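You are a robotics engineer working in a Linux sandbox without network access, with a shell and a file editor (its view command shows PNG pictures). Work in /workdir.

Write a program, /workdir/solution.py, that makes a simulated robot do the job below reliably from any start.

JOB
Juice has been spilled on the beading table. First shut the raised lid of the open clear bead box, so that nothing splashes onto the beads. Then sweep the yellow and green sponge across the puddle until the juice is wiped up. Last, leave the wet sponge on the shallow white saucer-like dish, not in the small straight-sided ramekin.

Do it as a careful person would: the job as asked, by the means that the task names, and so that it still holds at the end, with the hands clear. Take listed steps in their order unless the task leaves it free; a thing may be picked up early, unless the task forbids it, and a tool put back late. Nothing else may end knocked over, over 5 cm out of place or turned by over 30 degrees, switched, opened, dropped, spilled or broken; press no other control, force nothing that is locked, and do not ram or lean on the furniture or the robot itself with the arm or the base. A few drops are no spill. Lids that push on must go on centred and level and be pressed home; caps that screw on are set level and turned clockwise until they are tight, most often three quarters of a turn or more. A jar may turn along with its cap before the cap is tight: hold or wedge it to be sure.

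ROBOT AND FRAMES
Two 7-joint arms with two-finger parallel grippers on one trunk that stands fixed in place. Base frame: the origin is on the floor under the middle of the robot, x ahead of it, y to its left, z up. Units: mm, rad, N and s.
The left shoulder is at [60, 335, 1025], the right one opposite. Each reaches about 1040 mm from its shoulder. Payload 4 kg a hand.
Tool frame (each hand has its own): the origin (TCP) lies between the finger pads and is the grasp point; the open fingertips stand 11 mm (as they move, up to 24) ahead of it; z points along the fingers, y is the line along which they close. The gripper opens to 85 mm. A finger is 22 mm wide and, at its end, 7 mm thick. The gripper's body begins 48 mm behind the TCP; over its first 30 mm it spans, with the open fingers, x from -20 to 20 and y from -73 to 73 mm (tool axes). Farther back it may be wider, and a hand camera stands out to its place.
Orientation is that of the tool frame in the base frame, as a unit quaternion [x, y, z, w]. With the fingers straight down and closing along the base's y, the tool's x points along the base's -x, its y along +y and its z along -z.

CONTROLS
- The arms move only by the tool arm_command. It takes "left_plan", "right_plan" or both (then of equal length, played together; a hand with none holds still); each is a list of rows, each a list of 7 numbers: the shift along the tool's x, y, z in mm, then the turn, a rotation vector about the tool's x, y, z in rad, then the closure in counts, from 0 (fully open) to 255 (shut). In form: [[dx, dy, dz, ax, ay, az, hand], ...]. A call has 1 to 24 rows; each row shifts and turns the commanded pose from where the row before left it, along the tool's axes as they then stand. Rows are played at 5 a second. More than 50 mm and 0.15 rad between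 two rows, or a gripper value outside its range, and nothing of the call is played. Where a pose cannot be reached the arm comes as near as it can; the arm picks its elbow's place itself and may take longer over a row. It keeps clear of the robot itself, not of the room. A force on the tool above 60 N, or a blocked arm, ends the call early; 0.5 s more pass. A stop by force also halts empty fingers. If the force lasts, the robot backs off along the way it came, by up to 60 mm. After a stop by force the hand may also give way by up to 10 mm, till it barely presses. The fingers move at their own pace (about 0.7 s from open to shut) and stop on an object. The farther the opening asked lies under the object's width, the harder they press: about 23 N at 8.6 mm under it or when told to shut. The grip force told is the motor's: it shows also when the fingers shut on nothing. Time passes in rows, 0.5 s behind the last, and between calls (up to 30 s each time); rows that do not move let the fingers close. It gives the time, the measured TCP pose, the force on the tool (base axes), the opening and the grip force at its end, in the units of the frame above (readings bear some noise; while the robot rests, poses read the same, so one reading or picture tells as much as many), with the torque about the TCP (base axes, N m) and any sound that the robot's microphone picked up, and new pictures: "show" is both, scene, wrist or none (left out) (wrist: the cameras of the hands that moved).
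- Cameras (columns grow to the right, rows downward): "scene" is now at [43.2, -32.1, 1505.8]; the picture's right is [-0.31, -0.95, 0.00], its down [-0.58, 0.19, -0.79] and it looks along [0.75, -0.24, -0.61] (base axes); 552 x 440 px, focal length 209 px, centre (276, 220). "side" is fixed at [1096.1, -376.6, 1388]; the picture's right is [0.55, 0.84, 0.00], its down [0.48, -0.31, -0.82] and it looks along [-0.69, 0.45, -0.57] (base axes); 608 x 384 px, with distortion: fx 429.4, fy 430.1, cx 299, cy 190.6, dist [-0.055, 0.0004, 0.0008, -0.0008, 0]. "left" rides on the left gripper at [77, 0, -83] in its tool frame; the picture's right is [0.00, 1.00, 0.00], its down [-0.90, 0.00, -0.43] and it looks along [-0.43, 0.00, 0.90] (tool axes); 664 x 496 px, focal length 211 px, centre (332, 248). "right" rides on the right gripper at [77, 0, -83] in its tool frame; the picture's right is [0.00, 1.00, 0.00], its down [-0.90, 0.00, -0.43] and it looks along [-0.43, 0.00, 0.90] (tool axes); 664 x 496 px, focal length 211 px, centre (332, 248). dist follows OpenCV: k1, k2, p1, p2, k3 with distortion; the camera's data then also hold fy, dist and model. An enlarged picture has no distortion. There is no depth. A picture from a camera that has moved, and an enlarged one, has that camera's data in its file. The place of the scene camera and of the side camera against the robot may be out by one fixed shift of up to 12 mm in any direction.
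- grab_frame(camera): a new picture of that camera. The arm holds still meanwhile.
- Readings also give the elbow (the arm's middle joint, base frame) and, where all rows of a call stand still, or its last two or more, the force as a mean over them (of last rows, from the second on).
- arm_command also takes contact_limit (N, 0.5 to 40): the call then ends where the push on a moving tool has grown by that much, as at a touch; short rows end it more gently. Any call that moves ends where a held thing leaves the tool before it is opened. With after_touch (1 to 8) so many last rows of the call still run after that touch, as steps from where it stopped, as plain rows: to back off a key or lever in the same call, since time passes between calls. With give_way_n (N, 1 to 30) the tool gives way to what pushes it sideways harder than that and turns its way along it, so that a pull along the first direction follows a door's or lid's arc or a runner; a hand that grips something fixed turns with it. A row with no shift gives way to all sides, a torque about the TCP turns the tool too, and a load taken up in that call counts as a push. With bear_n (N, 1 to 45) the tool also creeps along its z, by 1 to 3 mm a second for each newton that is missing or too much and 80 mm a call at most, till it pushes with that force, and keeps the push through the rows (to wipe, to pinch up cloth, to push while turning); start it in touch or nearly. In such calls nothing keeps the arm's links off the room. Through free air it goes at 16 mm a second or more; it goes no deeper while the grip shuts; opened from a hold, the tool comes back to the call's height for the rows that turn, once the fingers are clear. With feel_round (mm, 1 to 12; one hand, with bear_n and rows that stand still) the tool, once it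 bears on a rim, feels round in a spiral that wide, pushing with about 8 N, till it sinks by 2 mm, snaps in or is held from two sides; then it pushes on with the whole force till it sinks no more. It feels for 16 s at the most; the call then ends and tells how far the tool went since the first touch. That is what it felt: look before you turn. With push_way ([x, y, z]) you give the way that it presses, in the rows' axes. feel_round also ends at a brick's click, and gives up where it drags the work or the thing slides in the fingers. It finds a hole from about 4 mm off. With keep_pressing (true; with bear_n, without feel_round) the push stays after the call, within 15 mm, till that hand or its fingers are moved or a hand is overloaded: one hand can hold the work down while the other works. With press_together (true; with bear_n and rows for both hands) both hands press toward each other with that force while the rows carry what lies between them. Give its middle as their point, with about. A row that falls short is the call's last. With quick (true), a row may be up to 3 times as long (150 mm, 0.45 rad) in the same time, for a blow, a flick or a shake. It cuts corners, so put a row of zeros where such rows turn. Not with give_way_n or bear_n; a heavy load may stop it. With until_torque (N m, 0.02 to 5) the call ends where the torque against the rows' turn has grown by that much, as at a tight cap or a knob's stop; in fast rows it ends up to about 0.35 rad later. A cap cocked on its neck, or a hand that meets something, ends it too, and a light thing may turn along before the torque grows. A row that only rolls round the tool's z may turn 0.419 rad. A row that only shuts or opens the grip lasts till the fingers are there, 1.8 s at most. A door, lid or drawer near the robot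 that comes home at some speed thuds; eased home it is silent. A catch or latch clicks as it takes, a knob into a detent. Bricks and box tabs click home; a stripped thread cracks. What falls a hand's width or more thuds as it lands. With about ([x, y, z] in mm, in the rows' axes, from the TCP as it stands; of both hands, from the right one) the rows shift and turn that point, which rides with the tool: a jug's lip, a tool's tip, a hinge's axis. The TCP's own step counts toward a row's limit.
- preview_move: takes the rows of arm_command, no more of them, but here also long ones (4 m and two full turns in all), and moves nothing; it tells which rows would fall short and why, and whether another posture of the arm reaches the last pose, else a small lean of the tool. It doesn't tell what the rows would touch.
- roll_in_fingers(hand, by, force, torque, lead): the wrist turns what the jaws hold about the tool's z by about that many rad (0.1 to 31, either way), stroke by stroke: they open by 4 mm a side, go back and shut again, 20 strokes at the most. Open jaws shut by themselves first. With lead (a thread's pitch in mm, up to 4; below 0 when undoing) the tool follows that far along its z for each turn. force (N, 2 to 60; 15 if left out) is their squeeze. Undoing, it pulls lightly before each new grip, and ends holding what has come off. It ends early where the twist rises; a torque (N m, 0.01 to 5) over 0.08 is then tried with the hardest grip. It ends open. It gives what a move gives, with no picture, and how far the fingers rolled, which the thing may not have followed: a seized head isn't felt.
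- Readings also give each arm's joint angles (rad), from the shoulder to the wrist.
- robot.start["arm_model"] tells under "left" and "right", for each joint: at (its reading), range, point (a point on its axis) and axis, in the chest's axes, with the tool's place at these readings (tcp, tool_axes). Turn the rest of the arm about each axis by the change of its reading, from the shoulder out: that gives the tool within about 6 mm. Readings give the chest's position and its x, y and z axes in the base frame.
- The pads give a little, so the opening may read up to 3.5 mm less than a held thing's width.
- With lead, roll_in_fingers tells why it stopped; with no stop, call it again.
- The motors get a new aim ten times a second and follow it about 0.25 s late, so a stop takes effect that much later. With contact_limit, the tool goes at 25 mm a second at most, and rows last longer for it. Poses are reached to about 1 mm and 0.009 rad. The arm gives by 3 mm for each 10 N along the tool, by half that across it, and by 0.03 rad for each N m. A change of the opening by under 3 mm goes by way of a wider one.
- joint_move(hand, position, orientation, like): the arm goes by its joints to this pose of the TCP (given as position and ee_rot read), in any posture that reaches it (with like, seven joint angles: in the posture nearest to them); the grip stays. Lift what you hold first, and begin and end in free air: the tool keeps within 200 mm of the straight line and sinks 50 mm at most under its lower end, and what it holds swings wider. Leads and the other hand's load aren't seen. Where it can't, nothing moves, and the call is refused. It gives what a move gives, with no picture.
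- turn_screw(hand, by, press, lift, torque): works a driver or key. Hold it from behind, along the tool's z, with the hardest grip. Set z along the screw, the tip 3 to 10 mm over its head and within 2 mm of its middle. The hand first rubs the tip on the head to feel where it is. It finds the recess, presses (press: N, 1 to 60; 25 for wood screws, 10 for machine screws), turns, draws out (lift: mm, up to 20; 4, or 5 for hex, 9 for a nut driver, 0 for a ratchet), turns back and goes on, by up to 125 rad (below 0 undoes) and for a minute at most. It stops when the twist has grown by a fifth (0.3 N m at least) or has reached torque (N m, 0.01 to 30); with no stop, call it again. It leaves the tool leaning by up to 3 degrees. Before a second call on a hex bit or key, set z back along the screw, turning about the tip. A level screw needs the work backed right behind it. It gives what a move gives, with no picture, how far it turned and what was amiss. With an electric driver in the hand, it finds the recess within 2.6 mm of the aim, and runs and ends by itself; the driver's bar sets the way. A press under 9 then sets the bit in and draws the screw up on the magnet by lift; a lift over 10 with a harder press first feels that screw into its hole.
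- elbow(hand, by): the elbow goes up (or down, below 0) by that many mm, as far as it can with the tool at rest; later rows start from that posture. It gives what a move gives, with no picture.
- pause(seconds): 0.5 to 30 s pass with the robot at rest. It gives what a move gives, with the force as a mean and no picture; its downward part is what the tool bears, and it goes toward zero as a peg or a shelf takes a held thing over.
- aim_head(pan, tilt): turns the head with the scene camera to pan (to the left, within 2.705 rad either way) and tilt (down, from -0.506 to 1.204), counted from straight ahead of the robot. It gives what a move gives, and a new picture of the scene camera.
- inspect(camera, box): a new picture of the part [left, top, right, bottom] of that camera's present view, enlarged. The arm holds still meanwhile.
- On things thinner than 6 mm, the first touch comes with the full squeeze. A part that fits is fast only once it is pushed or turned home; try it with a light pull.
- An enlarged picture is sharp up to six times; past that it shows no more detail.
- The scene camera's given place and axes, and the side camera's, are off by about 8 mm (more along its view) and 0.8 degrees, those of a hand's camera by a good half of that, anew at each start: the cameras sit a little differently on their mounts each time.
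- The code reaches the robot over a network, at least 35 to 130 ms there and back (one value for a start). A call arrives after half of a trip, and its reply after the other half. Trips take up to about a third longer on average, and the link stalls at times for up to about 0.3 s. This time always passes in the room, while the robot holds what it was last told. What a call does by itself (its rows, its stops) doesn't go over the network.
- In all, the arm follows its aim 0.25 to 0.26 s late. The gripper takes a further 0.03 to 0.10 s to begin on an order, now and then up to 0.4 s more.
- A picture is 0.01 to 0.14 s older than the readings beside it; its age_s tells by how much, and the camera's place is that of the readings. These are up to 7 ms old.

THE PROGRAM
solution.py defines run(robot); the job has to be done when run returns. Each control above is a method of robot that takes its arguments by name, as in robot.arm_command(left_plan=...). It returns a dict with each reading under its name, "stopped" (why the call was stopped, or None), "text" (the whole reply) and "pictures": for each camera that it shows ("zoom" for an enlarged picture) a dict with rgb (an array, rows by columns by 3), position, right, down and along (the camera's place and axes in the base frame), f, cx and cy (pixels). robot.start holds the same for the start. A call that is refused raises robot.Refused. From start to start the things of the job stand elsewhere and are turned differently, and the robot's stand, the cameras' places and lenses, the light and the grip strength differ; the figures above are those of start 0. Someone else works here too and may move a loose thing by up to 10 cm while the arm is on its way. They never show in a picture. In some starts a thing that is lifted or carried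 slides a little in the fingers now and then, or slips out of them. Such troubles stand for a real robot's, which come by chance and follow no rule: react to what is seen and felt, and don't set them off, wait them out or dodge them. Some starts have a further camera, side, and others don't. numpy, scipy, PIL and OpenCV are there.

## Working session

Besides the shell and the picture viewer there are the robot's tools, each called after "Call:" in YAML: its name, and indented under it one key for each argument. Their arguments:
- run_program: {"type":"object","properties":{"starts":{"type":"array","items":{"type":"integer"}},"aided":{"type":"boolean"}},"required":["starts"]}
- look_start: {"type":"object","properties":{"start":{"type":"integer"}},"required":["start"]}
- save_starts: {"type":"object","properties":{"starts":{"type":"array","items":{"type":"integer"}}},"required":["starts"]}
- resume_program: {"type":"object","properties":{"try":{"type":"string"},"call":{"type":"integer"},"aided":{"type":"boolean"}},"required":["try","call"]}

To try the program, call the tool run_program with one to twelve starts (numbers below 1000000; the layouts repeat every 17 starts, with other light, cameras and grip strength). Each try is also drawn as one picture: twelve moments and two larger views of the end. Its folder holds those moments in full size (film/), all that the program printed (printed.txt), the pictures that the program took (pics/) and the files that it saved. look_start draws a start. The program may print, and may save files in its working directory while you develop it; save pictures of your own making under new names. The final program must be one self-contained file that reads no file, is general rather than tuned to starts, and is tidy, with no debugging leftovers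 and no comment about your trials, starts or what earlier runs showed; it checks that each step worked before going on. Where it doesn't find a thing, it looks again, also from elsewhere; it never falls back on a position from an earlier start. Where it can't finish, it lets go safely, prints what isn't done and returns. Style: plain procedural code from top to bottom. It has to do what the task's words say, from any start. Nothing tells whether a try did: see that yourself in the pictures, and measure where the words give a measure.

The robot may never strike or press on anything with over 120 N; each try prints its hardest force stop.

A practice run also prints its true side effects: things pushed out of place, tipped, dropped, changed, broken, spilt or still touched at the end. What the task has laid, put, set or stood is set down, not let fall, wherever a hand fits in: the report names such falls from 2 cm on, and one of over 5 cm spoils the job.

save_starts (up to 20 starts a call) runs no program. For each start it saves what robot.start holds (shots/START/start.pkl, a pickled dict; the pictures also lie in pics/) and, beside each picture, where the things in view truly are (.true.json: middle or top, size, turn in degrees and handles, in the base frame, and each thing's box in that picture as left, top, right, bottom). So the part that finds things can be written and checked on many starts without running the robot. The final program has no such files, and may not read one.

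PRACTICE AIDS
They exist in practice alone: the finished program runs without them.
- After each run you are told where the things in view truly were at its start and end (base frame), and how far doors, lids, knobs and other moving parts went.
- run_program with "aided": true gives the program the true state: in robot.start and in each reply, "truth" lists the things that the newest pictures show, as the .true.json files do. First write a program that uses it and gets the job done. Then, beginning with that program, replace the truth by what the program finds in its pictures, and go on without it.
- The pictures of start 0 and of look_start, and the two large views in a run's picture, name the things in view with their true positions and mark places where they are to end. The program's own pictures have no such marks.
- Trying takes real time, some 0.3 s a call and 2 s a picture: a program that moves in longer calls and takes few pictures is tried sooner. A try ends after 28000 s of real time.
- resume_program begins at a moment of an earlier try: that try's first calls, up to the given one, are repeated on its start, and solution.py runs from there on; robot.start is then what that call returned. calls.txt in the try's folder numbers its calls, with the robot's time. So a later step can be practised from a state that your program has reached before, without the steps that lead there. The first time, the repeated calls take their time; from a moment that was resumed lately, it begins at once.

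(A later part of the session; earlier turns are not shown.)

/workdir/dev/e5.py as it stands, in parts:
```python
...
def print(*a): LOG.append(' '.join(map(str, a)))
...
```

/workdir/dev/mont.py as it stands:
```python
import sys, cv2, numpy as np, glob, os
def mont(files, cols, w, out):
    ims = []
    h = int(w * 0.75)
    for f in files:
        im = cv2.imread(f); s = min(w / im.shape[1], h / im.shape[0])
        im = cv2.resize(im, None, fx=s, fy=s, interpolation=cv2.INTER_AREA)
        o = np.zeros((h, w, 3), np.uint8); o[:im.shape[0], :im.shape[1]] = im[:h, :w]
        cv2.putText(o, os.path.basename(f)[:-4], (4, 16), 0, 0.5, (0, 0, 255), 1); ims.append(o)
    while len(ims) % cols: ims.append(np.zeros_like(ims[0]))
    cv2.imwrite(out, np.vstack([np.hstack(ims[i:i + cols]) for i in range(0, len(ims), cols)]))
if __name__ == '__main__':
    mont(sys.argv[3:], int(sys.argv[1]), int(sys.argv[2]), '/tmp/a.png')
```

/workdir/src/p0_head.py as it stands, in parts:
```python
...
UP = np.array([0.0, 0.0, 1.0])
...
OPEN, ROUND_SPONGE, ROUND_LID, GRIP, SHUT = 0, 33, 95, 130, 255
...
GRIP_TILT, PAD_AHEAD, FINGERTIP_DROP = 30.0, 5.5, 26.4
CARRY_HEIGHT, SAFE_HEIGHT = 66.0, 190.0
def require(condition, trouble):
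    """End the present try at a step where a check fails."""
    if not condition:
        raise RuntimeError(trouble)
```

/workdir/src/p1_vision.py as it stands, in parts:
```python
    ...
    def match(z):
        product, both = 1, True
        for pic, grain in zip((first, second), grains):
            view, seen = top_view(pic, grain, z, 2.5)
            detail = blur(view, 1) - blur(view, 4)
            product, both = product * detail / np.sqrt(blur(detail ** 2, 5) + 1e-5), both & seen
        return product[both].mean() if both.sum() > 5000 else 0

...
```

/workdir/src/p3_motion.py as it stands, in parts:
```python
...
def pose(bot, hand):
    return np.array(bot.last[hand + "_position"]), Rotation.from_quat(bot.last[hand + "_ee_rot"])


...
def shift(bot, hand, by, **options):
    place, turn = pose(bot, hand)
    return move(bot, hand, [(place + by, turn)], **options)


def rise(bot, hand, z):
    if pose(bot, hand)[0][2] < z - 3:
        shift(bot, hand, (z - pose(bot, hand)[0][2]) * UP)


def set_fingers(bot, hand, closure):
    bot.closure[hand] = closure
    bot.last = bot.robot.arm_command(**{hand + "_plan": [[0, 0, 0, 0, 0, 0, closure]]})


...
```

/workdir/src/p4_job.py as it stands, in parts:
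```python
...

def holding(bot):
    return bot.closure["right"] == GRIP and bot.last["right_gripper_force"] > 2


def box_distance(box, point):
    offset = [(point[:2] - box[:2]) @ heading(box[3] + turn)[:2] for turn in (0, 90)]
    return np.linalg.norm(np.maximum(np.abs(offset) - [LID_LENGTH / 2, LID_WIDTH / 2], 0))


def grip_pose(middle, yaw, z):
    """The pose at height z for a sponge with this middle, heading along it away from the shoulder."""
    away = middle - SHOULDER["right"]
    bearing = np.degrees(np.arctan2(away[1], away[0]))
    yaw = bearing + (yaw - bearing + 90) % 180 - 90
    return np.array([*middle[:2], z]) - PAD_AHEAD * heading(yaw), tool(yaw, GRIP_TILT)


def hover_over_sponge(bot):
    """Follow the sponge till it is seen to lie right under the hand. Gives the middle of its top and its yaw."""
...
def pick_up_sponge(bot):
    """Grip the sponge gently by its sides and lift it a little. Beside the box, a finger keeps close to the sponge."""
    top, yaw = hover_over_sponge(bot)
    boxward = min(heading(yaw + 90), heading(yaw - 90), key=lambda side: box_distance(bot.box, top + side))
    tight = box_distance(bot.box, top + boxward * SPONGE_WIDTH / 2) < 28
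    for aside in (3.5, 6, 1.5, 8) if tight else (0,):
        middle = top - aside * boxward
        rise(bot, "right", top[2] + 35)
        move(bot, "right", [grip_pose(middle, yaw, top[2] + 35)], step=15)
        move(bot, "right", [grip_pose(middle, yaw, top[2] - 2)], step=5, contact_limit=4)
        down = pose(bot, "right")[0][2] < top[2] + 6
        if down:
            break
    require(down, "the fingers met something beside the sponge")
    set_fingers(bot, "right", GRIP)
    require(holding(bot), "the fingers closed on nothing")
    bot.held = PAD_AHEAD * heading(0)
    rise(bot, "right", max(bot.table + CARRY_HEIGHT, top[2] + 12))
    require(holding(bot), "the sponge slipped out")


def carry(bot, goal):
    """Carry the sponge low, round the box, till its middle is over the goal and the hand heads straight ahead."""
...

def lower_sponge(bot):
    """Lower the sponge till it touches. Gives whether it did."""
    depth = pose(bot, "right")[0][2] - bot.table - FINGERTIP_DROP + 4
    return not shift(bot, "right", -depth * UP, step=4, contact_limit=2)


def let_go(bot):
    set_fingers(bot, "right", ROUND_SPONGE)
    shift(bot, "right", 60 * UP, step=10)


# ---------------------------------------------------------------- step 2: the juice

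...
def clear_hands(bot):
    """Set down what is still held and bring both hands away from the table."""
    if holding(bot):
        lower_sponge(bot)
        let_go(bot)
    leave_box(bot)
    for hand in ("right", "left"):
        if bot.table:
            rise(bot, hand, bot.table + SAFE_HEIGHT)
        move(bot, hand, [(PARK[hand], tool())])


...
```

```bash
cd /workdir && cat src/p1_vision.py src/p2_vision.py; cat dev/trace.py; cat build.sh
```

```text
# ---------------------------------------------------------------- geometry of pictures

def heading(yaw):
    return np.array([np.cos(np.radians(yaw)), np.sin(np.radians(yaw)), 0.0])


def blur(image, sigma):
    return cv2.GaussianBlur(np.float32(image), (0, 0), sigma)


def disc(diameter):
    return cv2.getStructuringElement(cv2.MORPH_ELLIPSE, (diameter, diameter))


def slope(image):
    """The change per pixel to the right and downward."""
    return np.dstack([cv2.Sobel(image, -1, 1, 0), cv2.Sobel(image, -1, 0, 1)]) / 8


def axes_of(pic):
    return np.array([pic["right"], pic["down"], pic["along"]])


def project(pic, points):
    """The pixels of these points; those behind the camera land far outside."""
    seen = (np.asarray(points, float) - pic["position"]) @ axes_of(pic).T
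    pixels = seen[..., :2] / np.maximum(seen[..., 2:], 1e-3) * pic["f"] + [pic["cx"], pic["cy"]]
    return np.float32(np.clip(pixels - 0.5, -1e4, 1e4))


def inside(pic, pixels):
    return ((pixels >= 2) & (pixels <= np.array(pic["rgb"].shape[1::-1]) - 3)).all(-1)


def on_plane(pic, pixels, z):
    """The points at height z that these pixels show."""
    rays = np.column_stack([(pixels + 0.5 - [pic["cx"], pic["cy"]]) / pic["f"], np.ones(len(pixels))]) @ axes_of(pic)
    return pic["position"] + rays * (z - pic["position"][2]) / np.minimum(rays[:, 2:], -1e-3)


def top_view(pic, image, z, mm, corner=AREA_CORNER, size=AREA_SIZE):
    """The image as it lies at height z (rows along x, columns along y), and the mask of what the picture covers."""
    x, y = np.meshgrid(corner[0] + np.arange(0, size[0], mm), corner[1] + np.arange(0, size[1], mm), indexing="ij")
    pixels = project(pic, np.dstack([x, y, np.full(x.shape, z)]))
    return cv2.remap(np.float32(image), pixels, None, cv2.INTER_LINEAR, borderMode=cv2.BORDER_REPLICATE), inside(pic, pixels)


def polish(score, start, steps):
    """The nearby parameters with the best score."""
    count = len(start)
    options = dict(initial_simplex=np.vstack([np.zeros(count), np.eye(count)]), xatol=0.1, fatol=1e-3)
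    fit = minimize(lambda d: -score(start + d * steps), np.zeros(count), method="Nelder-Mead", options=options)
    return start + fit.x * steps


def camera_shift(reply, hand):
    """How far a hand camera sits from its told place (camera axes), by the outline of the open finger pads."""
    pic, to_tool = reply["pictures"][hand], Rotation.from_quat(reply[hand + "_ee_rot"]).inv()
    mount = dict(pic, position=to_tool.apply(pic["position"] - reply[hand + "_position"]),
                 **{axis: to_tool.apply(pic[axis]) for axis in ("right", "down", "along")})
    edges = slope(blur(np.log(mount["rgb"].max(2) + 15.0), 1.0))
    pad = np.array([[11, 49.5, -2], [11, 49.5, 10], [11, 42.5, 10], [-11, 42.5, 10], [-11, 42.5, -15]])
    points, normals = [], []
    for side in (1, -1):
        corners = pad * [1, side, 1]
        for a, b in zip(corners, corners[1:]):
            way = np.diff(project(mount, [a, b]), axis=0)[0]
            for t in np.linspace(0.2, 0.8, 6):
                points.append(a + t * (b - a))
                normals.append(side * np.array([-way[1], way[0]]) / np.linalg.norm(way))
    best = np.zeros(3)
    for step, count in ((1.0, 14), (0.25, 8)):
        shifts = best + (np.indices([2 * count + 1] * 3).reshape(3, -1).T - count) * step * np.array([1, 1, 1.6])
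        pixels = project(mount, np.array(points) - (shifts @ axes_of(mount))[:, None])
        scores = np.tanh(np.sum(cv2.remap(edges, pixels, None, cv2.INTER_LINEAR) * normals, -1) / 0.2).mean(1)
        best = shifts[scores.argmax()]
    return best if scores.max() > 0.35 else np.zeros(3)


def table_height(first, second):
    """The height at which the grain in two pictures lines up, or None."""
    grains = [blur(np.log(pic["rgb"][..., 1:].mean(2) + 10), 1) for pic in (first, second)]

    def match(z):
        product, both = 1, True
        for pic, grain in zip((first, second), grains):
            view, seen = top_view(pic, grain, z, 2.5)
            detail = blur(view, 1) - blur(view, 4)
            product, both = product * detail / np.sqrt(blur(detail ** 2, 5) + 1e-5), both & seen
        return product[both].mean() if both.sum() > 5000 else 0

    z = max(np.arange(600.0, 900.0, 5.0), key=match)
    z = max(z + np.arange(-5.0, 6.0), key=match)
    return z if match(z) > 0.2 else None


# ---------------------------------------------------------------- the clear box: thin grey lines

def greyness(pic):
    rgb = blur(pic["rgb"], 0.6)
    return (rgb.min(2) - rgb.max(2)) / (rgb.min(2) + rgb.max(2) + 20)


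def curvature(image, sigma):
    smooth = blur(image, sigma)
    return -sigma ** 2 / 4 * np.dstack([cv2.Sobel(smooth, -1, *order) for order in ((2, 0), (1, 1), (0, 2))])


def ridge(bend, nx, ny):
    """Near 1 on a line whose normal in the image is (nx, ny), near 0 on plain ground."""
    return np.tanh((bend[..., 0] * nx * nx + 2 * bend[..., 1] * nx * ny + bend[..., 2] * ny * ny) / 0.02)


def with_ridges(pic):
    grey = greyness(pic)
    return dict(pic, thin=curvature(grey, 1.2), thick=curvature(grey, 2.6))


def line_scores(pics, lines, kind):
    """How plainly each of these lines in space shows in the pictures."""
    t = np.linspace(0.04, 0.96, 30)[:, None]
    total, count = 0, 0
    for pic in pics:
        pixels = project(pic, lines[:, :1] * (1 - t) + lines[:, 1:] * t)
        way = pixels[:, 16:17] - pixels[:, 13:14]
        way /= np.linalg.norm(way, axis=-1, keepdims=True) + 1e-6
        seen = inside(pic, pixels)
        strength = ridge(cv2.remap(pic[kind], pixels, None, cv2.INTER_LINEAR), -way[..., 1], way[..., 0])
        total, count = total + (strength * seen).sum(1), count + seen.sum(1)
    return total / np.maximum(count, 0.6 * len(t) * len(pics))


def divider_lines(box):
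    """The tops of the five dividers across the box and the three along it."""
    u, v = CELL * heading(box[3]), CELL * heading(box[3] + 90)
    middle = box[:3] + DIVIDER_TOP * UP
    return middle + np.array([[i * u - 2 * v, i * u + 2 * v] for i in range(-2, 3)]
                             + [[i * v - 3 * u, i * v + 3 * u] for i in range(-1, 2)])


def lid_point(box, angle, along, out):
    """The point of the lid that lies so far along the hinge from its middle, and so far out from it."""
    across = heading(box[3] + 90)
    hinge = box[:3] + HINGE_HEIGHT * UP - LID_WIDTH / 2 * across
    return hinge + along * heading(box[3]) + out * (np.cos(np.radians(angle)) * across + np.sin(np.radians(angle)) * UP)


def lid_corners(box, angle):
    return np.array([lid_point(box, angle, end * LID_LENGTH / 2, out)
                     for end, out in ((-1, 0), (-1, LID_WIDTH), (1, LID_WIDTH), (1, 0))])


def grid_score(pics, box):
    return line_scores(pics, divider_lines(box), "thin").mean()


def lid_score(pics, box, angle, kind="thick"):
    """How plainly the lid's three free edges show at this angle; all of them have to."""
    corners = lid_corners(box, angle)
    scores = line_scores(pics, np.stack([corners[:-1], corners[1:]], 1), kind)
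    return (scores.mean() + scores.min()) / 2


def fit_grid(pics, box):
    return polish(lambda b: grid_score(pics, b), box, np.array([2, 2, 2, 1]))


def grid_candidates(pics, table):
    """The places and turns at which a box's dividers match best."""
    mm = 2.0
    bends = []
    for pic in pics:
        view, seen = top_view(pic, greyness(pic), table + DIVIDER_TOP, mm)
        bends.append(curvature(view, 1.2) * seen[..., None])
    best = np.zeros(bends[0].shape[:2])
    best_yaw = np.zeros_like(best)
    for yaw in np.arange(-90.0, 90.0, 2.0):
        lines = divider_lines(np.array([0, 0, 0, yaw]))[..., 1::-1] / mm + 80
        score = 0
        for group, normal in ((lines[:5], heading(yaw)), (lines[5:], heading(yaw + 90))):
            stencil = cv2.polylines(np.zeros((161, 161), np.uint8), np.int32(group * 16), False, 255, 1, cv2.LINE_AA, 4)
            strength = np.float32(np.mean([ridge(bend, normal[1], normal[0]) for bend in bends], 0))
            score = score + cv2.filter2D(strength, -1, np.float32(stencil / stencil.sum() / 2))
        best_yaw[score > best] = yaw
        best = np.maximum(best, score)
    peaks = map(tuple, np.argwhere((best == cv2.dilate(best, disc(21))) & (best > 0.2)))
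    return [np.array([*(AREA_CORNER + mm * np.array(peak)), table, best_yaw[peak]])
            for peak in sorted(peaks, key=lambda peak: -best[peak])[:10]]


def find_open_box(pics, table):
    """The box whose lid stands up and the lid's angle, or None."""
    best, best_score = None, 0
    for grid in grid_candidates(pics, table):
        grid = fit_grid(pics, grid)
        for box in (grid, grid + [0, 0, 0, 180]):
            angle = max(np.arange(50.0, 119.0), key=lambda a: lid_score(pics, box, a))
            lid, dividers = lid_score(pics, box, angle), grid_score(pics, box)
            if lid > 0.4 and dividers > 0.25 and lid + dividers > best_score:
                best, best_score = (box, angle), lid + dividers
    return best



# ---------------------------------------------------------------- sponge, dish and juice: by colour and size

def green(pic):
    r, g, b = cv2.split(blur(pic["rgb"], 1))
    return cv2.morphologyEx(np.uint8((g > 1.12 * r + 3) & (g > 1.08 * b + 3)), cv2.MORPH_OPEN, disc(3))


def outlines(mask):
    return [outline[:, 0] for outline in cv2.findContours(np.uint8(mask), cv2.RETR_EXTERNAL, cv2.CHAIN_APPROX_NONE)[0]]


def find_sponge(pic, table):
    """The middle of the sponge's green top, its height told by how large it looks, and its yaw; or None."""
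    for outline in outlines(green(pic)):
        points = on_plane(pic, outline, table + SPONGE_HEIGHT)
        middle, (length, width), yaw = cv2.minAreaRect(np.float32(points[:, :2]))
        if length < width:
            length, width, yaw = width, length, yaw + 90
        scale = (length + width) / (SPONGE_LENGTH + SPONGE_WIDTH)
        if 0.85 < scale < 1.4 and 1.2 * width < length < 1.8 * width and inside(pic, outline).all():
            return pic["position"] + ([*middle, points[0, 2]] - pic["position"]) / scale, yaw
    return None


def held_offset(pic, tcp):
    """From the TCP to the middle of the sponge that is held straight ahead, told by its far end; or None."""
    patches = outlines(green(pic))
    if not patches:
        return None
    points = on_plane(pic, max(patches, key=len), tcp[2]) - tcp
    end = points[points[:, 0] > points[:, 0].max() - 20]
    return np.array([end[:, 0].max() - SPONGE_LENGTH / 2, (end[:, 1].min() + end[:, 1].max()) / 2, 0])


def in_plain_sight(pic):
    """The mask of what is neither the black hand nor the sponge."""
    brightest = blur(pic["rgb"].max(2), 1)
    hidden = green(pic) | (brightest < 0.4 * np.percentile(brightest, 90))
    return 1 - cv2.dilate(cv2.morphologyEx(hidden, cv2.MORPH_OPEN, disc(5)), disc(9))


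def find_dish(pic, table, least=0.65, corner=AREA_CORNER, size=AREA_SIZE):
    """The middle of a pale circle as wide as the dish's rim, of which a part may be hidden; or None."""
    mm, z = 1.0, table + DISH_HEIGHT
    view, seen = top_view(pic, np.log(pic["rgb"] + 10.0) @ [-0.7, 0, 1], z, mm, corner, size)
    free = np.float32(seen & (top_view(pic, in_plain_sight(pic), z, mm, corner, size)[0] > 0.9))
    edges = slope(blur(view, 1.2))
    edges *= (free / np.sqrt((edges ** 2).sum(2) + 0.02 ** 2))[..., None]
    half = int(DISH_RADIUS / mm) + 4
    x, y = np.indices([2 * half + 1] * 2) - half
    radius = np.maximum(np.hypot(x, y), 1)
    ring = np.exp(-(radius - DISH_RADIUS / mm) ** 2 / 2)
    ring /= ring.sum()
    inward = -cv2.filter2D(edges[..., 0], -1, ring * y / radius) - cv2.filter2D(edges[..., 1], -1, ring * x / radius)
    scores = inward / (cv2.filter2D(free, -1, ring) + 0.1)
    best = np.unravel_index(scores.argmax(), scores.shape)
    return np.array([*(corner + mm * np.array(best)), z]) if scores[best] > least else None


def stains(pic, table, corner, size):
    """The patches on the table that are redder and darker than the wood round them, each as its points, largest first."""
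    view, seen = top_view(pic, np.log(blur(pic["rgb"], 1) + 5), table, 1.0, corner, size)
    free = seen & (top_view(pic, in_plain_sight(pic), table, 1.0, corner, size)[0] > 0.9)
    wood = free & (view[..., 0] - view[..., 2] > 0.15)
    if not wood.any():
        return []
    r, g, b = cv2.split(view - np.median(view[wood], axis=0))
    juice = free & (r - g > 0.085) & (g - b > -0.05) & (g - b < 0.3) & (g > -0.9)
    count, labels = cv2.connectedComponents(cv2.morphologyEx(np.uint8(juice), cv2.MORPH_OPEN, disc(3)))
    return sorted((corner + np.argwhere(labels == label) for label in range(1, count)), key=len, reverse=True)


def find_puddle(pic, table):
    """The points of the largest stain, or None."""
    patches = stains(pic, table, AREA_CORNER, AREA_SIZE)
    return patches[0] if patches and len(patches[0]) > 800 else None


def juice_left(pic, table, spill):
    """The points of all stains on or near the place of the spill."""
    hull = cv2.convexHull(np.float32(spill))
    patches = stains(pic, table, spill.mean(0) - 120, (240, 240))
    near = [patch for patch in patches if len(patch) > 12 and cv2.pointPolygonTest(hull, tuple(patch.mean(0)), True) > -30]
    return np.vstack([np.empty((0, 2)), *near])


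# ---- development trace (not part of the final program)
import pickle as _pk
_LOG = open("log.txt", "w", buffering=1)
_SHOTS = []
np.set_printoptions(precision=1, suppress=True, linewidth=200)
def _wrap(name, show):
    f = globals()[name]
    def g(*a, **k):
        try:
            r = f(*a, **k)
        except RuntimeError as e:
            _LOG.write(f"{name} RAISED {e}\n"); raise
        _LOG.write(f"{name}: {show(r, *a, **k)}\n")
        return r
    globals()[name] = g
def _state(r, bot, hand, *a, **k):
    l = bot.last
    extra = [x for x in l['text'].split('\n') if not x.startswith(('left', 'right', 'chest', 'head', 'time_s')) and 'as much as was asked' not in x]
    err = np.array(l[hand + '_position']) - a[0][-1][0] if a and isinstance(a[0], list) else ''
    return f"{hand} t={l['time_s']} {np.array(l[hand + '_position'])} err{err} F{l[hand + '_force']} w={l[hand + '_gripper_width']} g={l[hand + '_gripper_force']} {(l['stopped'] or '')[:150]} {extra or ''}"
def _shot(r, bot, hand, *a):
    _SHOTS.append(dict(pic=r, cam=hand, read={k: v for k, v in bot.last.items() if k != 'pictures'}, table=bot.table, spill=bot.spill, dish=bot.dish, box=bot.box))
    return f"#{len(_SHOTS) - 1}"
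_wrap("move", _state); _wrap("set_fingers", _state); _wrap("look", _shot)
for _n in ("camera_shift", "table_height", "find_open_box", "find_sponge", "find_dish", "lid_is_down", "held_offset"):
    _wrap(_n, lambda r, *a, **k: r)
for _n in ("find_puddle", "juice_left"):
    _wrap(_n, lambda r, *a, **k: None if r is None else (len(r), r.min(0), r.max(0)) if len(r) else 0)
_run = run
def run(robot):
    try:
        _run(robot)
    finally:
        _pk.dump(_SHOTS, open("shots.pkl", "wb"))
#!/bin/sh
cd /workdir
cat src/p0_head.py src/p1_vision.py src/p2_vision.py src/p3_motion.py src/p4_job.py > solution.py
[ "$1" = trace ] && cat dev/trace.py >> solution.py
python3 -m py_compile solution.py && wc -l solution.py
```

```bash
cd /workdir && ls runs/011_start85 runs/011_start85/film runs/011_start85/pics | head -80; cat runs/011_start85/calls.txt | cut -c1-150 | sed -n 20,60p
```

```text
runs/011_start85:
calls.txt
film
film.png
log.txt
pics
printed.txt
shots.pkl
solution.py

runs/011_start85/film:
00_0s.png
01_16s.png
02_32s.png
03_49s.png
04_61s.png
05_73s.png
06_84s.png
07_99s.png
08_113s.png
09_129s.png
10_146s.png
11_154s.png

runs/011_start85/pics:
000_left.json
000_left.png
000_right.json
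000_right.png
000_scene.json
000_scene.png
000_side.json
000_side.png
006_zoom.json
006_zoom.png
008_zoom.json
008_zoom.png
011_zoom.json
011_zoom.png
020_zoom.json
020_zoom.png
028_zoom.json
028_zoom.png
031_right.json
031_right.png
045_right.json
045_right.png
048_right.json
048_right.png
050_right.json
050_right.png
053_right.json
053_right.png
061_zoom.json
061_zoom.png
065_right.json
065_right.png
075_right.json
075_right.png
077_right.json
077_right.png
080_right.json
080_right.png
082_right.json
082_right.png
087_right.json
087_right.png
089_right.json
089_right.png
091_right.json
091_right.png
096_right.json
096_right.png
20 60.7 s inspect
21 63.4 s arm_command
22 64.8 s arm_command
23 65.0 s grab_frame
24 66.2 s arm_command
25 68.0 s arm_command
26 69.1 s arm_command
27 70.1 s arm_command
28 72.6 s arm_command
29 73.8 s arm_command
30 74.9 s arm_command
31 76.0 s arm_command
32 77.6 s arm_command
33 79.5 s arm_command
34 79.6 s grab_frame
35 83.5 s arm_command
36 83.7 s grab_frame
37 87.6 s arm_command
38 87.7 s grab_frame
39 91.4 s arm_command
40 91.5 s grab_frame
41 95.3 s arm_command
42 96.3 s arm_command
43 98.5 s arm_command
44 99.9 s arm_command
45 101.1 s arm_command
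46 103.3 s arm_command
47 103.5 s inspect
48 106.1 s arm_command
49 107.5 s arm_command
50 107.6 s grab_frame
51 108.9 s arm_command
52 111.4 s arm_command
53 113.1 s arm_command
54 114.7 s arm_command
55 115.8 s arm_command
56 118.4 s arm_command
57 121.2 s arm_command
58 121.3 s grab_frame
59 125.2 s arm_command
60 125.4 s grab_frame
```

View /workdir/runs/011_start85/film.png

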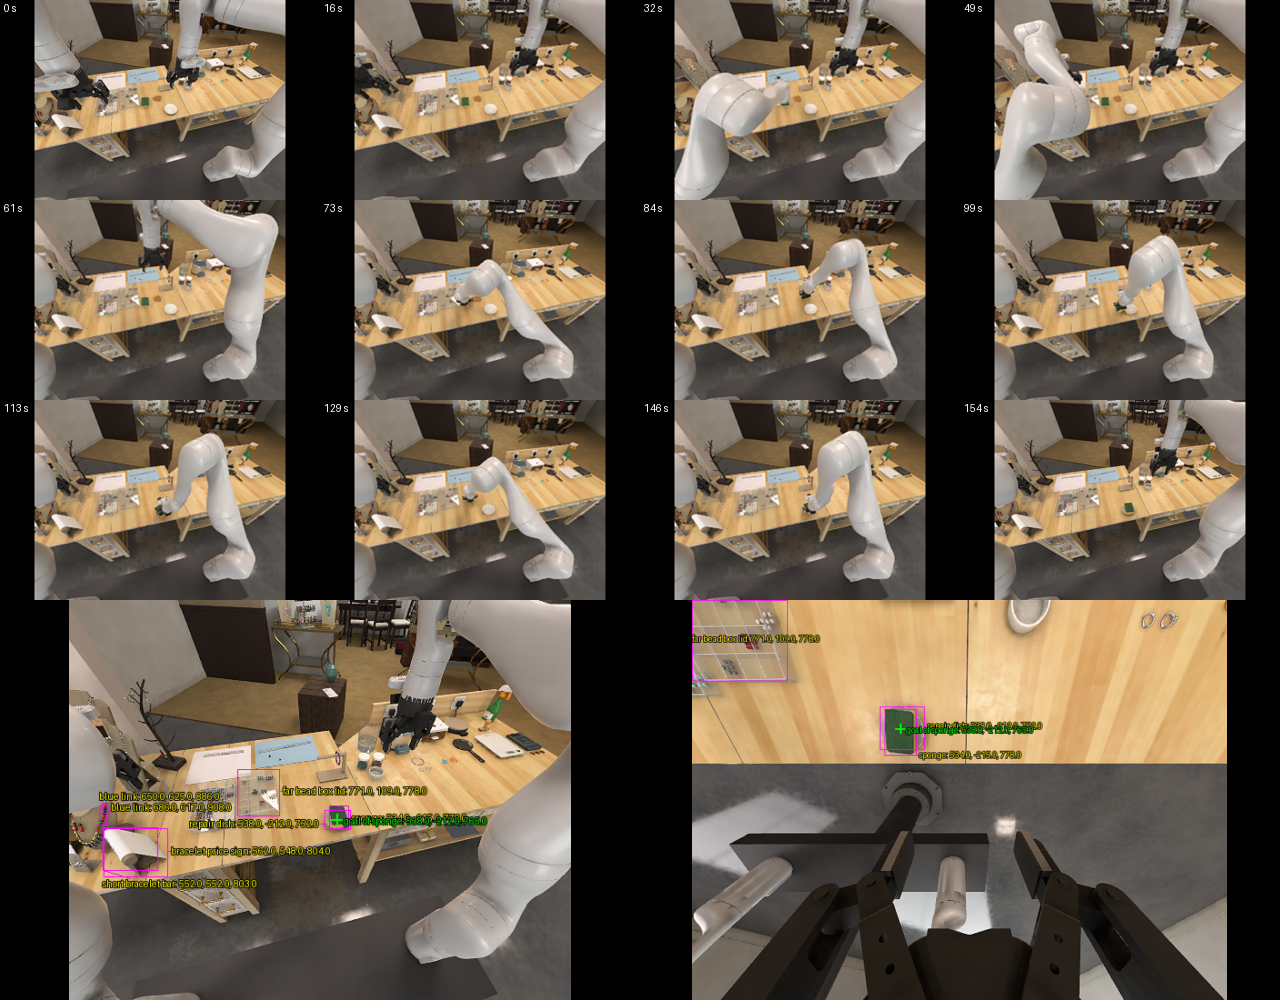

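```bash
cd /workdir/runs/011_start85/pics && python3 /workdir/dev/mont.py 3 520 031_right.png 045_right.png 053_right.png 061_zoom.png 065_right.png 075_right.png 087_right.png 091_right.png 096_right.png
```

```text
(no output)
```

View /tmp/a.png

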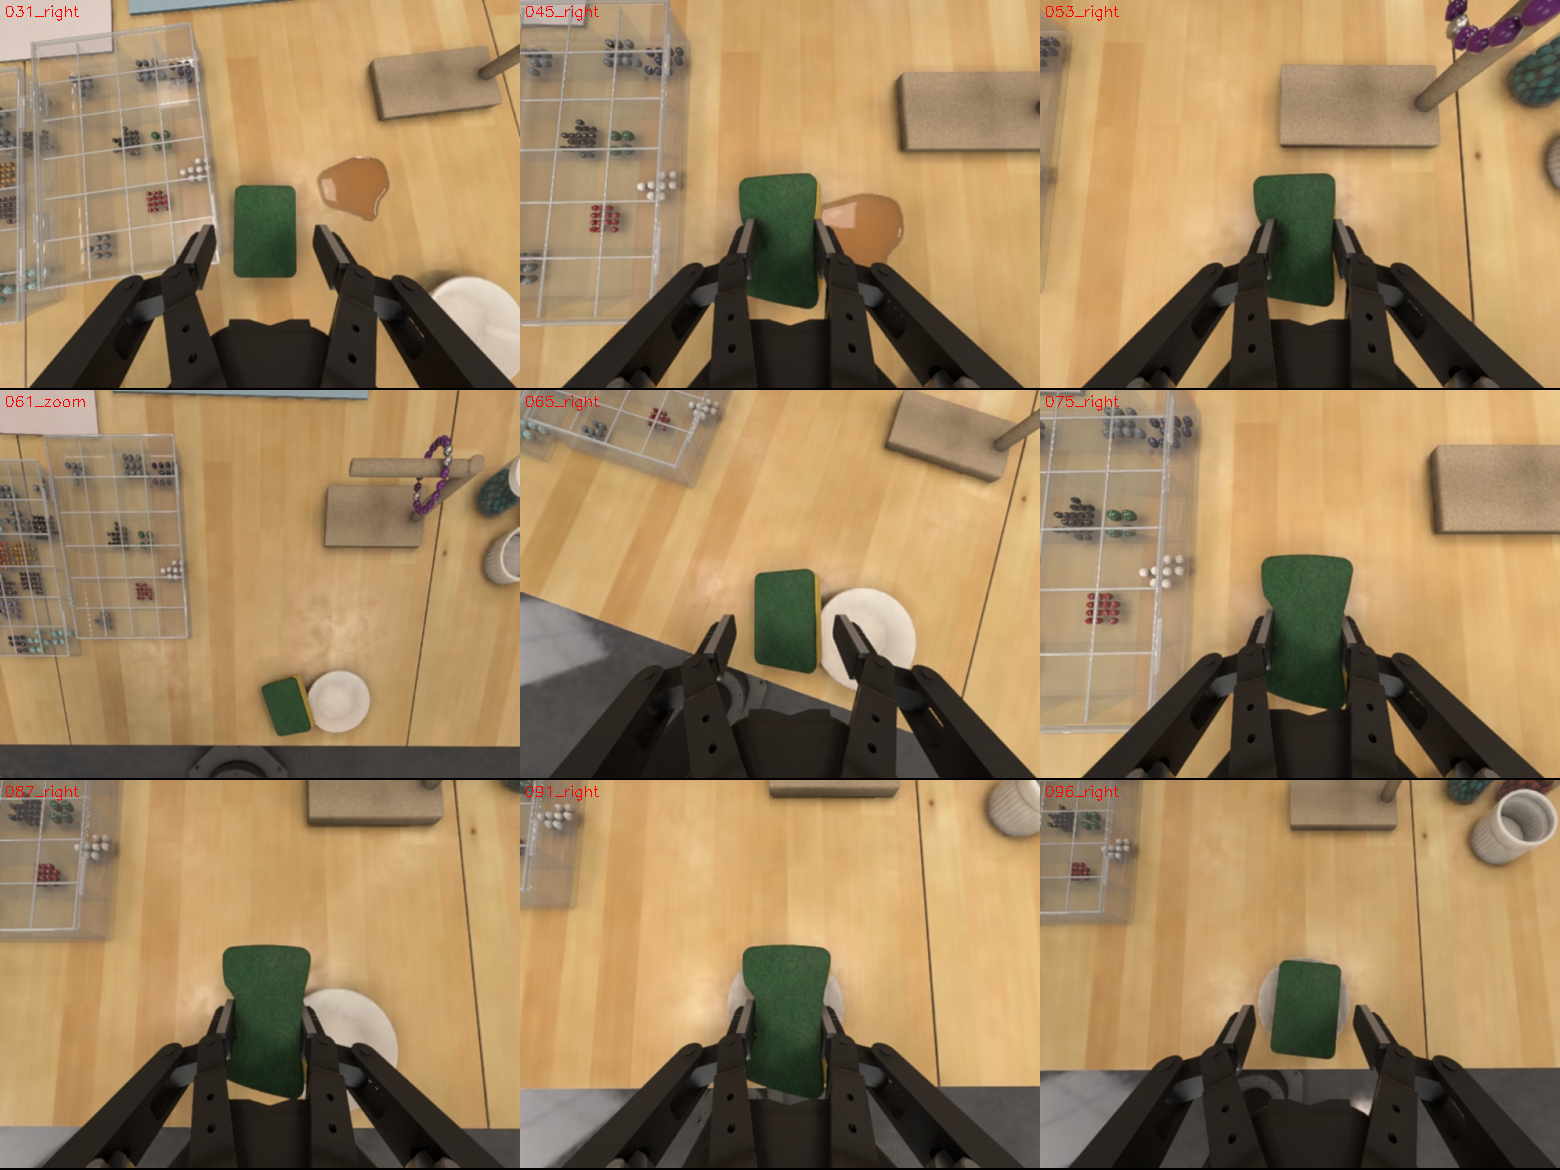

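```bash
cd /workdir && cat > dev/grips.py <<'E'
import re,glob,sys
for f in sorted(glob.glob('runs/0*/log.txt')):
    if f.split('/')[1][:3] < sys.argv[1]: continue
    L=open(f).read().split('\n')
    tab=None
    out=[]
    hold=False
    for i,l in enumerate(L):
        m=re.match(r'table_height: ([\d.]+)',l)
        if m: tab=float(m.group(1))
        m=re.match(r'(move|set_fingers): right t=([\d.]+) \[([^\]]*)\].* w=([\d.]+) g=([\d.]+)(.*)',l)
        if not m: continue
        z=float(m.group(3).split()[2])-tab; w=float(m.group(4)); g=float(m.group(5))
        if m.group(1)=='set_fingers':
            hold = w<60
            out.append(f'| grip z={z:.0f} w={w} g={g}:' if hold else '| open')
        elif hold:
            out.append(f'{g}'+(f'(T{z:.0f})' if 'stopped' in m.group(6) else ''))
    print(f.split('/')[1],' '.join(out))
E
python3 dev/grips.py 009
```

```text
009_start52 | grip z=29 w=43.2 g=7.3: 5.7 5.7 6.5(T32) 6.7 7.1 6.5 6.6 5.8 5.6 5.9 6.0 6.4(T51) | open
009_start53 | grip z=30 w=43.2 g=7.8: 6.1 5.8 6.0(T34) 6.5 7.0 7.2 6.9 6.4 5.6 5.7 6.0 6.0(T53) | open
009_start54 | grip z=28 w=43.6 g=7.2: 5.7 5.9 6.2(T31) 6.2 7.0 7.2 6.9 6.1 5.6 5.7 5.5 6.0(T50) | open
009_start55 
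009_start56 | grip z=27 w=43.1 g=7.5: 6.1 5.9 6.4(T31) 6.1 7.1 6.1 6.7 5.8 6.1 6.1 5.4 6.0(T49) | open
009_start57 | grip z=29 w=43.5 g=7.1: 6.4 6.0 6.8(T32) 7.3 7.8 7.3 7.4 6.0 6.1 6.5 6.4 6.3(T51) | open
009_start58 | grip z=30 w=43.6 g=7.6: 6.4 6.4 6.8(T32) 7.4 7.2 7.2 6.9 6.5 6.6 6.4 6.2 6.2(T52) | open
009_start67 
010_start68 
010_start72 | grip z=29 w=43.0 g=7.1: 6.6 5.5 5.6 6.5(T33) 6.5 6.9 7.1 6.1 5.2 5.8 5.9 6.2 6.5(T52) | open
010_start73 | grip z=30 w=43.8 g=7.1: 5.9 5.7 6.5(T34) 6.2 7.3 6.3 6.3 6.1 5.9 5.5 5.2 6.4(T53) | open
010_start76 | grip z=31 w=43.1 g=7.4: 5.6 5.8 6.4(T35) 6.9 6.3 6.5 6.2 5.8 5.0 5.8 5.6 5.8(T54) | open
010_start77 | grip z=32 w=44.0 g=7.5: 6.2 6.1 5.5(T35) 6.9 6.8 6.4 6.6 6.6 5.6 5.5 5.7 6.5(T54) | open
010_start78 | grip z=31 w=43.3 g=6.8: 5.9 6.0 5.8(T34) 6.7 6.6 6.3 6.3 5.9 5.2 5.3 5.4 5.9(T52) | open
010_start79 | grip z=32 w=43.7 g=7.3: 5.9 5.3 5.9(T36) 6.1 6.1 6.4 6.7 5.3 6.1 4.5 5.0 5.8(T54) | open
010_start80 | grip z=32 w=44.3 g=6.8: 5.9 6.2 6.2(T35) 6.0 6.4 5.8 6.0 5.3 5.2 5.6 5.7 5.9(T54) | open
010_start81 | grip z=32 w=43.7 g=6.8: 5.3 5.8 5.0 5.8(T36) 6.4 6.6 6.4 6.6 5.6 4.6 4.9 5.3 5.9(T54) | open
010_start82 | grip z=30 w=43.9 g=6.7: 5.6 5.4 5.7 5.7(T33) 6.1 6.9 6.0 6.9 5.3 5.6 5.4 5.0 6.2(T52) | open
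010_start83 | grip z=29 w=44.0 g=7.2: 5.5 6.0 6.0 6.3(T33) 6.4 6.8 6.8 7.1 6.0 6.0 6.0 5.8 6.7(T52) | open
010_start84 | grip z=30 w=43.8 g=7.5: 5.5 5.5 6.1(T32) 6.5 6.5 6.1 6.5 5.5 5.7 6.0 5.9 5.9(T51) | open
011_start102 | grip z=31 w=41.7 g=7.0: 5.6 5.5 6.4(T34) 6.6 6.7 6.4 7.1 5.7 5.9 5.7 5.8 6.1(T52) | open
011_start119 | grip z=32 w=42.9 g=6.6: 5.9 5.8 5.9(T35) 7.1 6.5 5.7 6.4 5.3 5.5 6.1 5.3 6.2(T54) | open
011_start18 | grip z=30 w=44.6 g=6.8: 5.8 5.4 5.9(T33) 6.8 6.6 6.5 6.8 6.0 5.8 5.8 5.7 6.3(T52) | open
011_start19 | grip z=30 w=44.3 g=7.3: 5.6 5.9 6.0(T34) 6.6 6.4 6.1 6.3 5.5 4.5 6.2 5.4 4.9(T53) | open
011_start23 | grip z=31 w=43.1 g=8.0: 6.7 6.1 7.0(T34) 7.5 7.5 6.8 7.0 6.7 6.3 6.7 6.6 6.1 6.4(T53) | open
011_start33 | grip z=28 w=43.8 g=7.2: 6.0 6.3 6.9(T31) 6.4 6.9 6.6 7.0 5.7 6.0 5.7 5.8 6.7(T50) | open
011_start68 | grip z=30 w=42.8 g=7.5: 6.2 5.5 6.4(T33) 7.5 6.8 6.7 7.2 5.6 5.9 5.7 5.8 6.2(T52) | open
011_start85 | grip z=33 w=44.1 g=7.2: 2.4 1.9 2.4 3.2(T49) 2.8 3.4 2.8 4.1 1.3 0.8 0.0 0.0 0.0 0.1 0.0 0.6 | grip z=32 w=43.4 g=9.9: 6.9 6.2 6.5 6.3(T32) 7.2 7.3 8.0 6.3 6.2 6.6 6.7 6.5 6.7(T48) | open
```

```bash
cd /workdir && cp -r src src_v1 && python3 - <<'E'
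p='src/p4_job.py'
s=open(p).read()
s=s.replace('''def holding(bot):
    return bot.closure["right"] == GRIP and bot.last["right_gripper_force"] > 2
''','''def holding(bot):
    """Whether the sponge sits well in the hand: the farther it slides out, the less the fingers feel of it."""
    return bot.closure["right"] == GRIP and bot.last["right_gripper_force"] > 3.5


def lower_sponge(bot):
    """Lower the sponge till it touches. Gives whether it did."""
    depth = pose(bot, "right")[0][2] - bot.table - FINGERTIP_DROP + 4
    return not shift(bot, "right", -depth * UP, step=4, contact_limit=2)


def put_down(bot):
    """Where the fingers are closed, set down what they hold and let go."""
    if bot.closure["right"] == GRIP:
        lower_sponge(bot)
        set_fingers(bot, "right", ROUND_SPONGE)
        shift(bot, "right", 60 * UP, step=10)
''')
s=s.replace('''def lower_sponge(bot):
    """Lower the sponge till it touches. Gives whether it did."""
    depth = pose(bot, "right")[0][2] - bot.table - FINGERTIP_DROP + 4
    return not shift(bot, "right", -depth * UP, step=4, contact_limit=2)


def let_go(bot):
    set_fingers(bot, "right", ROUND_SPONGE)
    shift(bot, "right", 60 * UP, step=10)


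''','')
s=s.replace('''    top, yaw = hover_over_sponge(bot)
    boxward''','''    put_down(bot)
    top, yaw = hover_over_sponge(bot)
    boxward''')
s=s.replace('''    rise(bot, "right", max(bot.table + CARRY_HEIGHT, top[2] + 12))
    require(holding(bot), "the sponge slipped out")
''','''    rise(bot, "right", max(bot.table + CARRY_HEIGHT, top[2] + 12))
    if tight:
        shift(bot, "right", -25 * boxward)
    require(holding(bot), "the sponge slips")
''')
s=s.replace('"the sponge slipped out"','"the sponge slips"')
s=s.replace('''    lower_sponge(bot)
    let_go(bot)
    require(centred''','''    put_down(bot)
    require(centred''')
s=s.replace('''    if holding(bot):
        lower_sponge(bot)
        let_go(bot)
    leave_box''','''    put_down(bot)
    leave_box''')
open(p,'w').write(s)
E
grep -n "let_go\|put_down\|lower_sponge" src/p4_job.py; ./build.sh trace
python3 - <<'E'
import re,glob,numpy as np
for f in sorted(glob.glob('/workdir/runs/0*/log.txt')):
    S=[np.array(list(map(float,m.split(',')))) for m in re.findall(r'find_sponge: \(array\(\[([^\]]*)\]',open(f).read())]
    if len(S)>1 and np.linalg.norm(S[0][:2]-S[1][:2])>6: print(f,S[:4])
E
```

```text
117:def lower_sponge(bot):
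123:def put_down(bot):
126:        lower_sponge(bot)
165:    put_down(bot)
237:    require(lower_sponge(bot), "the sponge did not touch the table")
285:    put_down(bot)
296:    put_down(bot)
763 solution.py
/workdir/runs/008_start38/log.txt [array([488.6,  63.9, 777.8]), array([484. ,  68.5, 772.7]), array([483.8,  68.8, 773.7]), array([707.1, -98.1, 764.5])]
/workdir/runs/009_start58/log.txt [array([586. ,  10.1, 772.2]), array([581.3,  14.5, 772. ]), array([580.9,  15.1, 772.6]), array([ 719.6, -278.1,  795.5])]
/workdir/runs/010_start72/log.txt [array([490.5,  62.3, 784.9]), array([484.4,  69.4, 774.1]), array([484.7,  69.7, 774.4]), array([ 627.1, -251.1,  795.8])]
/workdir/runs/010_start78/log.txt [array([550.8, 153.1, 785.2]), array([546.5, 159.2, 772. ]), array([546.6, 159.4, 773. ]), array([ 589. , -216.8,  796.1])]
```

Call:
run_program:
  starts: [85,136,153,170]

```text
start 85: the program ran to its end; ended at 112 s after 53 calls; force stops 0; side effects: none; picture: runs/012_start85/film.png
truly, at the start (base frame, mm): far bead box lid middle [771.0, 5.0, 864.0], turned to 100.0 degrees (shut 0.0, open 115.0); sponge middle [666.0, -31.0, 756.0]; repair dish middle [537.0, -231.0, 752.0], turned 115.0 degrees
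truly, at the end (base frame, mm): far bead box lid middle [772.0, 109.0, 778.0], turned to -0.0 degrees (shut 0.0, open 115.0); sponge middle [534.0, -230.0, 779.0]; repair dish middle [537.0, -231.0, 752.0], turned 115.0 degrees; short bracelet bar middle [552.0, 552.0, 803.0], turned -142.0 degrees; bracelet price sign middle [562.0, 548.0, 804.0], turned -142.0 degrees; silver link middle [848.0, 506.0, 1078.0], turned to -0.1 degrees (shut 0.0, open 75.0); blue link middle [686.0, 617.0, 908.0], turned to 0.0 degrees (shut 0.0, open 75.0); blue link middle [650.0, 625.0, 886.0], turned to 0.0 degrees (shut 0.0, open 75.0); navy blue bead middle [621.0, 303.0, 748.0], turned -136.0 degrees; aqua bead middle [623.0, 288.0, 749.0], turned -98.0 degrees; navy blue bead middle [632.0, 313.0, 748.0], turned 156.0 degrees; navy blue bead middle [631.0, 304.0, 748.0], turned 42.0 degrees; aqua bead middle [623.0, 276.0, 749.0], turned -109.0 degrees; blue link middle [723.0, 636.0, 924.0], turned to 0.0 degrees (shut 0.0, open 75.0); navy blue bead middle [642.0, 314.0, 748.0], turned 71.0 degrees; aqua bead middle [637.0, 288.0, 749.0], turned 11.0 degrees
truly, parts that move: far bead box lid turns from 0 (shut) to 115 (open) degrees: 100 at the start, -0 to 100 on the way, -0 at the end; silver link turns from 0 (shut) to 75 (open) degrees: -0.1 at the start, -0.1 to -0.1 on the way, -0.1 at the end; blue link turns from 0 (shut) to 75 (open) degrees: 0 at the start, 0 to 0 on the way, 0 at the end; blue link turns from 0 (shut) to 75 (open) degrees: 0 at the start, 0 to 0 on the way, 0 at the end; blue link turns from 0 (shut) to 75 (open) degrees: 0 at the start, 0 to 0 on the way, 0 at the end; blue link turns from 0 (shut) to 75 (open) degrees: 0 at the start, 0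 to 0 on the way, 0 at the end; near bead box lid turns from 0 (shut) to 115 (open) degrees: -0 at the start, -0 to -0 on the way, -0 at the end

start 136: the program ran to its end; ended at 108 s after 54 calls; force stops 0; side effects: none; picture: runs/012_start136/film.png
truly, at the start (base frame, mm): far bead box lid middle [771.0, 6.0, 864.0], turned to 100.0 degrees (shut 0.0, open 115.0); sponge middle [666.0, -31.0, 756.0]; repair dish middle [537.0, -231.0, 752.0], turned 115.0 degrees
truly, at the end (base frame, mm): far bead box lid middle [772.0, 110.0, 778.0], turned to -0.0 degrees (shut 0.0, open 115.0); sponge middle [534.0, -233.0, 779.0]; repair dish middle [537.0, -231.0, 752.0], turned 115.0 degrees; short bracelet bar middle [552.0, 552.0, 803.0], turned -142.0 degrees; bracelet price sign middle [562.0, 548.0, 804.0], turned -142.0 degrees; blue link middle [686.0, 617.0, 908.0], turned to 0.0 degrees (shut 0.0, open 75.0); blue link middle [650.0, 625.0, 886.0], turned to 0.0 degrees (shut 0.0, open 75.0); navy blue bead middle [621.0, 313.0, 748.0], turned 2.0 degrees; aqua bead middle [623.0, 288.0, 749.0], turned -98.0 degrees; aqua bead middle [623.0, 276.0, 749.0], turned -109.0 degrees; navy blue bead middle [642.0, 314.0, 748.0], turned 71.0 degrees; blue link middle [723.0, 636.0, 924.0], turned to 0.0 degrees (shut 0.0, open 75.0); aqua bead middle [637.0, 288.0, 749.0], turned 11.0 degrees; navy blue bead middle [642.0, 303.0, 748.0], turned 159.0 degrees; blue link middle [622.0, 649.0, 857.0], turned to 0.0 degrees (shut 0.0, open 75.0); aqua bead middle [637.0, 278.0, 749.0], turned 172.0 degrees
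truly, parts that move: far bead box lid turns from 0 (shut) to 115 (open) degrees: 100 at the start, -0 to 100 on the way, -0 at the end; blue link turns from 0 (shut) to 75 (open) degrees: 0 at the start, 0 to 0 on the way, 0 at the end; blue link turns from 0 (shut) to 75 (open) degrees: 0 at the start, 0 to 0 on the way, 0 at the end; blue link turns from 0 (shut) to 75 (open) degrees: 0 at the start, 0 to 0 on the way, 0 at the end; blue link turns from 0 (shut) to 75 (open) degrees: 0 at the start, 0 to 0 on the way, 0 at the end; near bead box lid turns from 0 (shut) to 115 (open) degrees: -0 at the start, -0 to -0 on the way, -0 at the end; blue link turns from 0 (shut) to 75 (open) degrees: 0 at the start, 0 to 0 on the way, 0 at the end

start 153: the program ran to its end; ended at 132 s after 69 calls; force stops 0; side effects: none; picture: runs/012_start153/film.png
truly, at the start (base frame, mm): far bead box lid middle [771.0, 5.0, 864.0], turned to 100.0 degrees (shut 0.0, open 115.0); sponge middle [666.0, -31.0, 756.0]; repair dish middle [537.0, -231.0, 752.0], turned 115.0 degrees
truly, at the end (base frame, mm): far bead box lid middle [771.0, 108.0, 778.0], turned to -0.0 degrees (shut 0.0, open 115.0); sponge middle [533.0, -230.0, 778.0]; repair dish middle [537.0, -231.0, 752.0], turned 115.0 degrees; short bracelet bar middle [552.0, 552.0, 803.0], turned -142.0 degrees; bracelet price sign middle [562.0, 548.0, 804.0], turned -142.0 degrees; silver link middle [848.0, 506.0, 1078.0], turned to -0.1 degrees (shut 0.0, open 75.0); blue link middle [686.0, 617.0, 908.0], turned to 0.0 degrees (shut 0.0, open 75.0); blue link middle [650.0, 625.0, 886.0], turned to 0.0 degrees (shut 0.0, open 75.0); navy blue bead middle [621.0, 313.0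, 748.0], turned 2.0 degrees; aqua bead middle [623.0, 288.0, 749.0], turned -98.0 degrees; aqua bead middle [623.0, 276.0, 749.0], turned -109.0 degrees; navy blue bead middle [642.0, 314.0, 748.0], turned 71.0 degrees; blue link middle [723.0, 636.0, 924.0], turned to 0.0 degrees (shut 0.0, open 75.0); aqua bead middle [637.0, 288.0, 749.0], turned 11.0 degrees; navy blue bead middle [642.0, 303.0, 748.0], turned 159.0 degrees; blue link middle [622.0, 649.0, 857.0], turned to 0.0 degrees (shut 0.0, open 75.0)
truly, parts that move: far bead box lid turns from 0 (shut) to 115 (open) degrees: 100 at the start, -0 to 100 on the way, -0 at the end; silver link turns from 0 (shut) to 75 (open) degrees: -0.1 at the start, -0.1 to -0.1 on the way, -0.1 at the end; blue link turns from 0 (shut) to 75 (open) degrees: 0 at the start, 0 to 0 on the way, 0 at the end; blue link turns from 0 (shut) to 75 (open) degrees: 0 at the start, 0 to 0 on the way, 0 at the end; blue link turns from 0 (shut) to 75 (open) degrees: 0 at the start, 0 to 0 on the way, 0 at the end; blue link turns from 0 (shut) to 75 (open) degrees: 0 at the start, 0 to 0 on the way, 0 at the end; near bead box lid turns from 0 (shut) to 115 (open) degrees: -0 at the start, -0 to -0 on the way, -0 at the end
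wipe_up: the sponge slips

start 170: the program ran to its end; ended at 111 s after 54 calls; force stops 0; side effects: none; picture: runs/012_start170/film.png
truly, at the start (base frame, mm): far bead box lid middle [771.0, 5.0, 864.0], turned to 100.0 degrees (shut 0.0, open 115.0); sponge middle [666.0, -31.0, 756.0]; repair dish middle [537.0, -231.0, 752.0], turned 115.0 degrees; aqua bead middle [623.0, 276.0, 749.0], turned -109.0 degrees
truly, at the end (base frame, mm): far bead box lid middle [772.0, 109.0, 778.0], turned to -0.0 degrees (shut 0.0, open 115.0); sponge middle [537.0, -232.0, 779.0]; repair dish middle [537.0, -231.0, 752.0], turned 115.0 degrees; short bracelet bar middle [552.0, 552.0, 803.0], turned -142.0 degrees; bracelet price sign middle [562.0, 548.0, 804.0], turned -142.0 degrees; blue link middle [686.0, 617.0, 908.0], turned to 0.0 degrees (shut 0.0, open 75.0); blue link middle [650.0, 625.0, 886.0], turned to 0.0 degrees (shut 0.0, open 75.0); navy blue bead middle [621.0, 313.0, 748.0], turned 2.0 degrees; navy blue bead middle [621.0, 303.0, 748.0], turned -136.0 degrees; aqua bead middle [623.0, 288.0, 749.0], turned -98.0 degrees; navy blue bead middle [631.0, 304.0, 748.0], turned 42.0 degrees; aqua bead middle [623.0, 276.0, 749.0], turned -109.0 degrees; blue link middle [723.0, 636.0, 924.0], turned to 0.0 degrees (shut 0.0, open 75.0); navy blue bead middle [642.0, 314.0, 748.0], turned 71.0 degrees; aqua bead middle [637.0, 288.0, 749.0], turned 11.0 degrees; blue link middle [622.0, 649.0, 857.0], turned to 0.0 degrees (shut 0.0, open 75.0)
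truly, parts that move: far bead box lid turns from 0 (shut) to 115 (open) degrees: 100 at the start, -0 to 100 on the way, -0 at the end; blue link turns from 0 (shut) to 75 (open) degrees: 0 at the start, 0 to 0 on the way, 0 at the end; blue link turns from 0 (shut) to 75 (open) degrees: 0 at the start, 0 to 0 on the way, 0 at the end; blue link turns from 0 (shut) to 75 (open) degrees: 0 at the start, 0 to 0 on the way, 0 at the end; blue link turns from 0 (shut) to 75 (open) degrees: 0 at the start, 0 to 0 on the way, 0 at the end; near bead box lid turns from 0 (shut) to 115 (open) degrees: -0 at the start, -0 to -0 on the way, -0 at the end; blue link turns from 0 (shut) to 75 (open) degrees: 0 at the start, 0 to 0 on the way, 0 at the end
```

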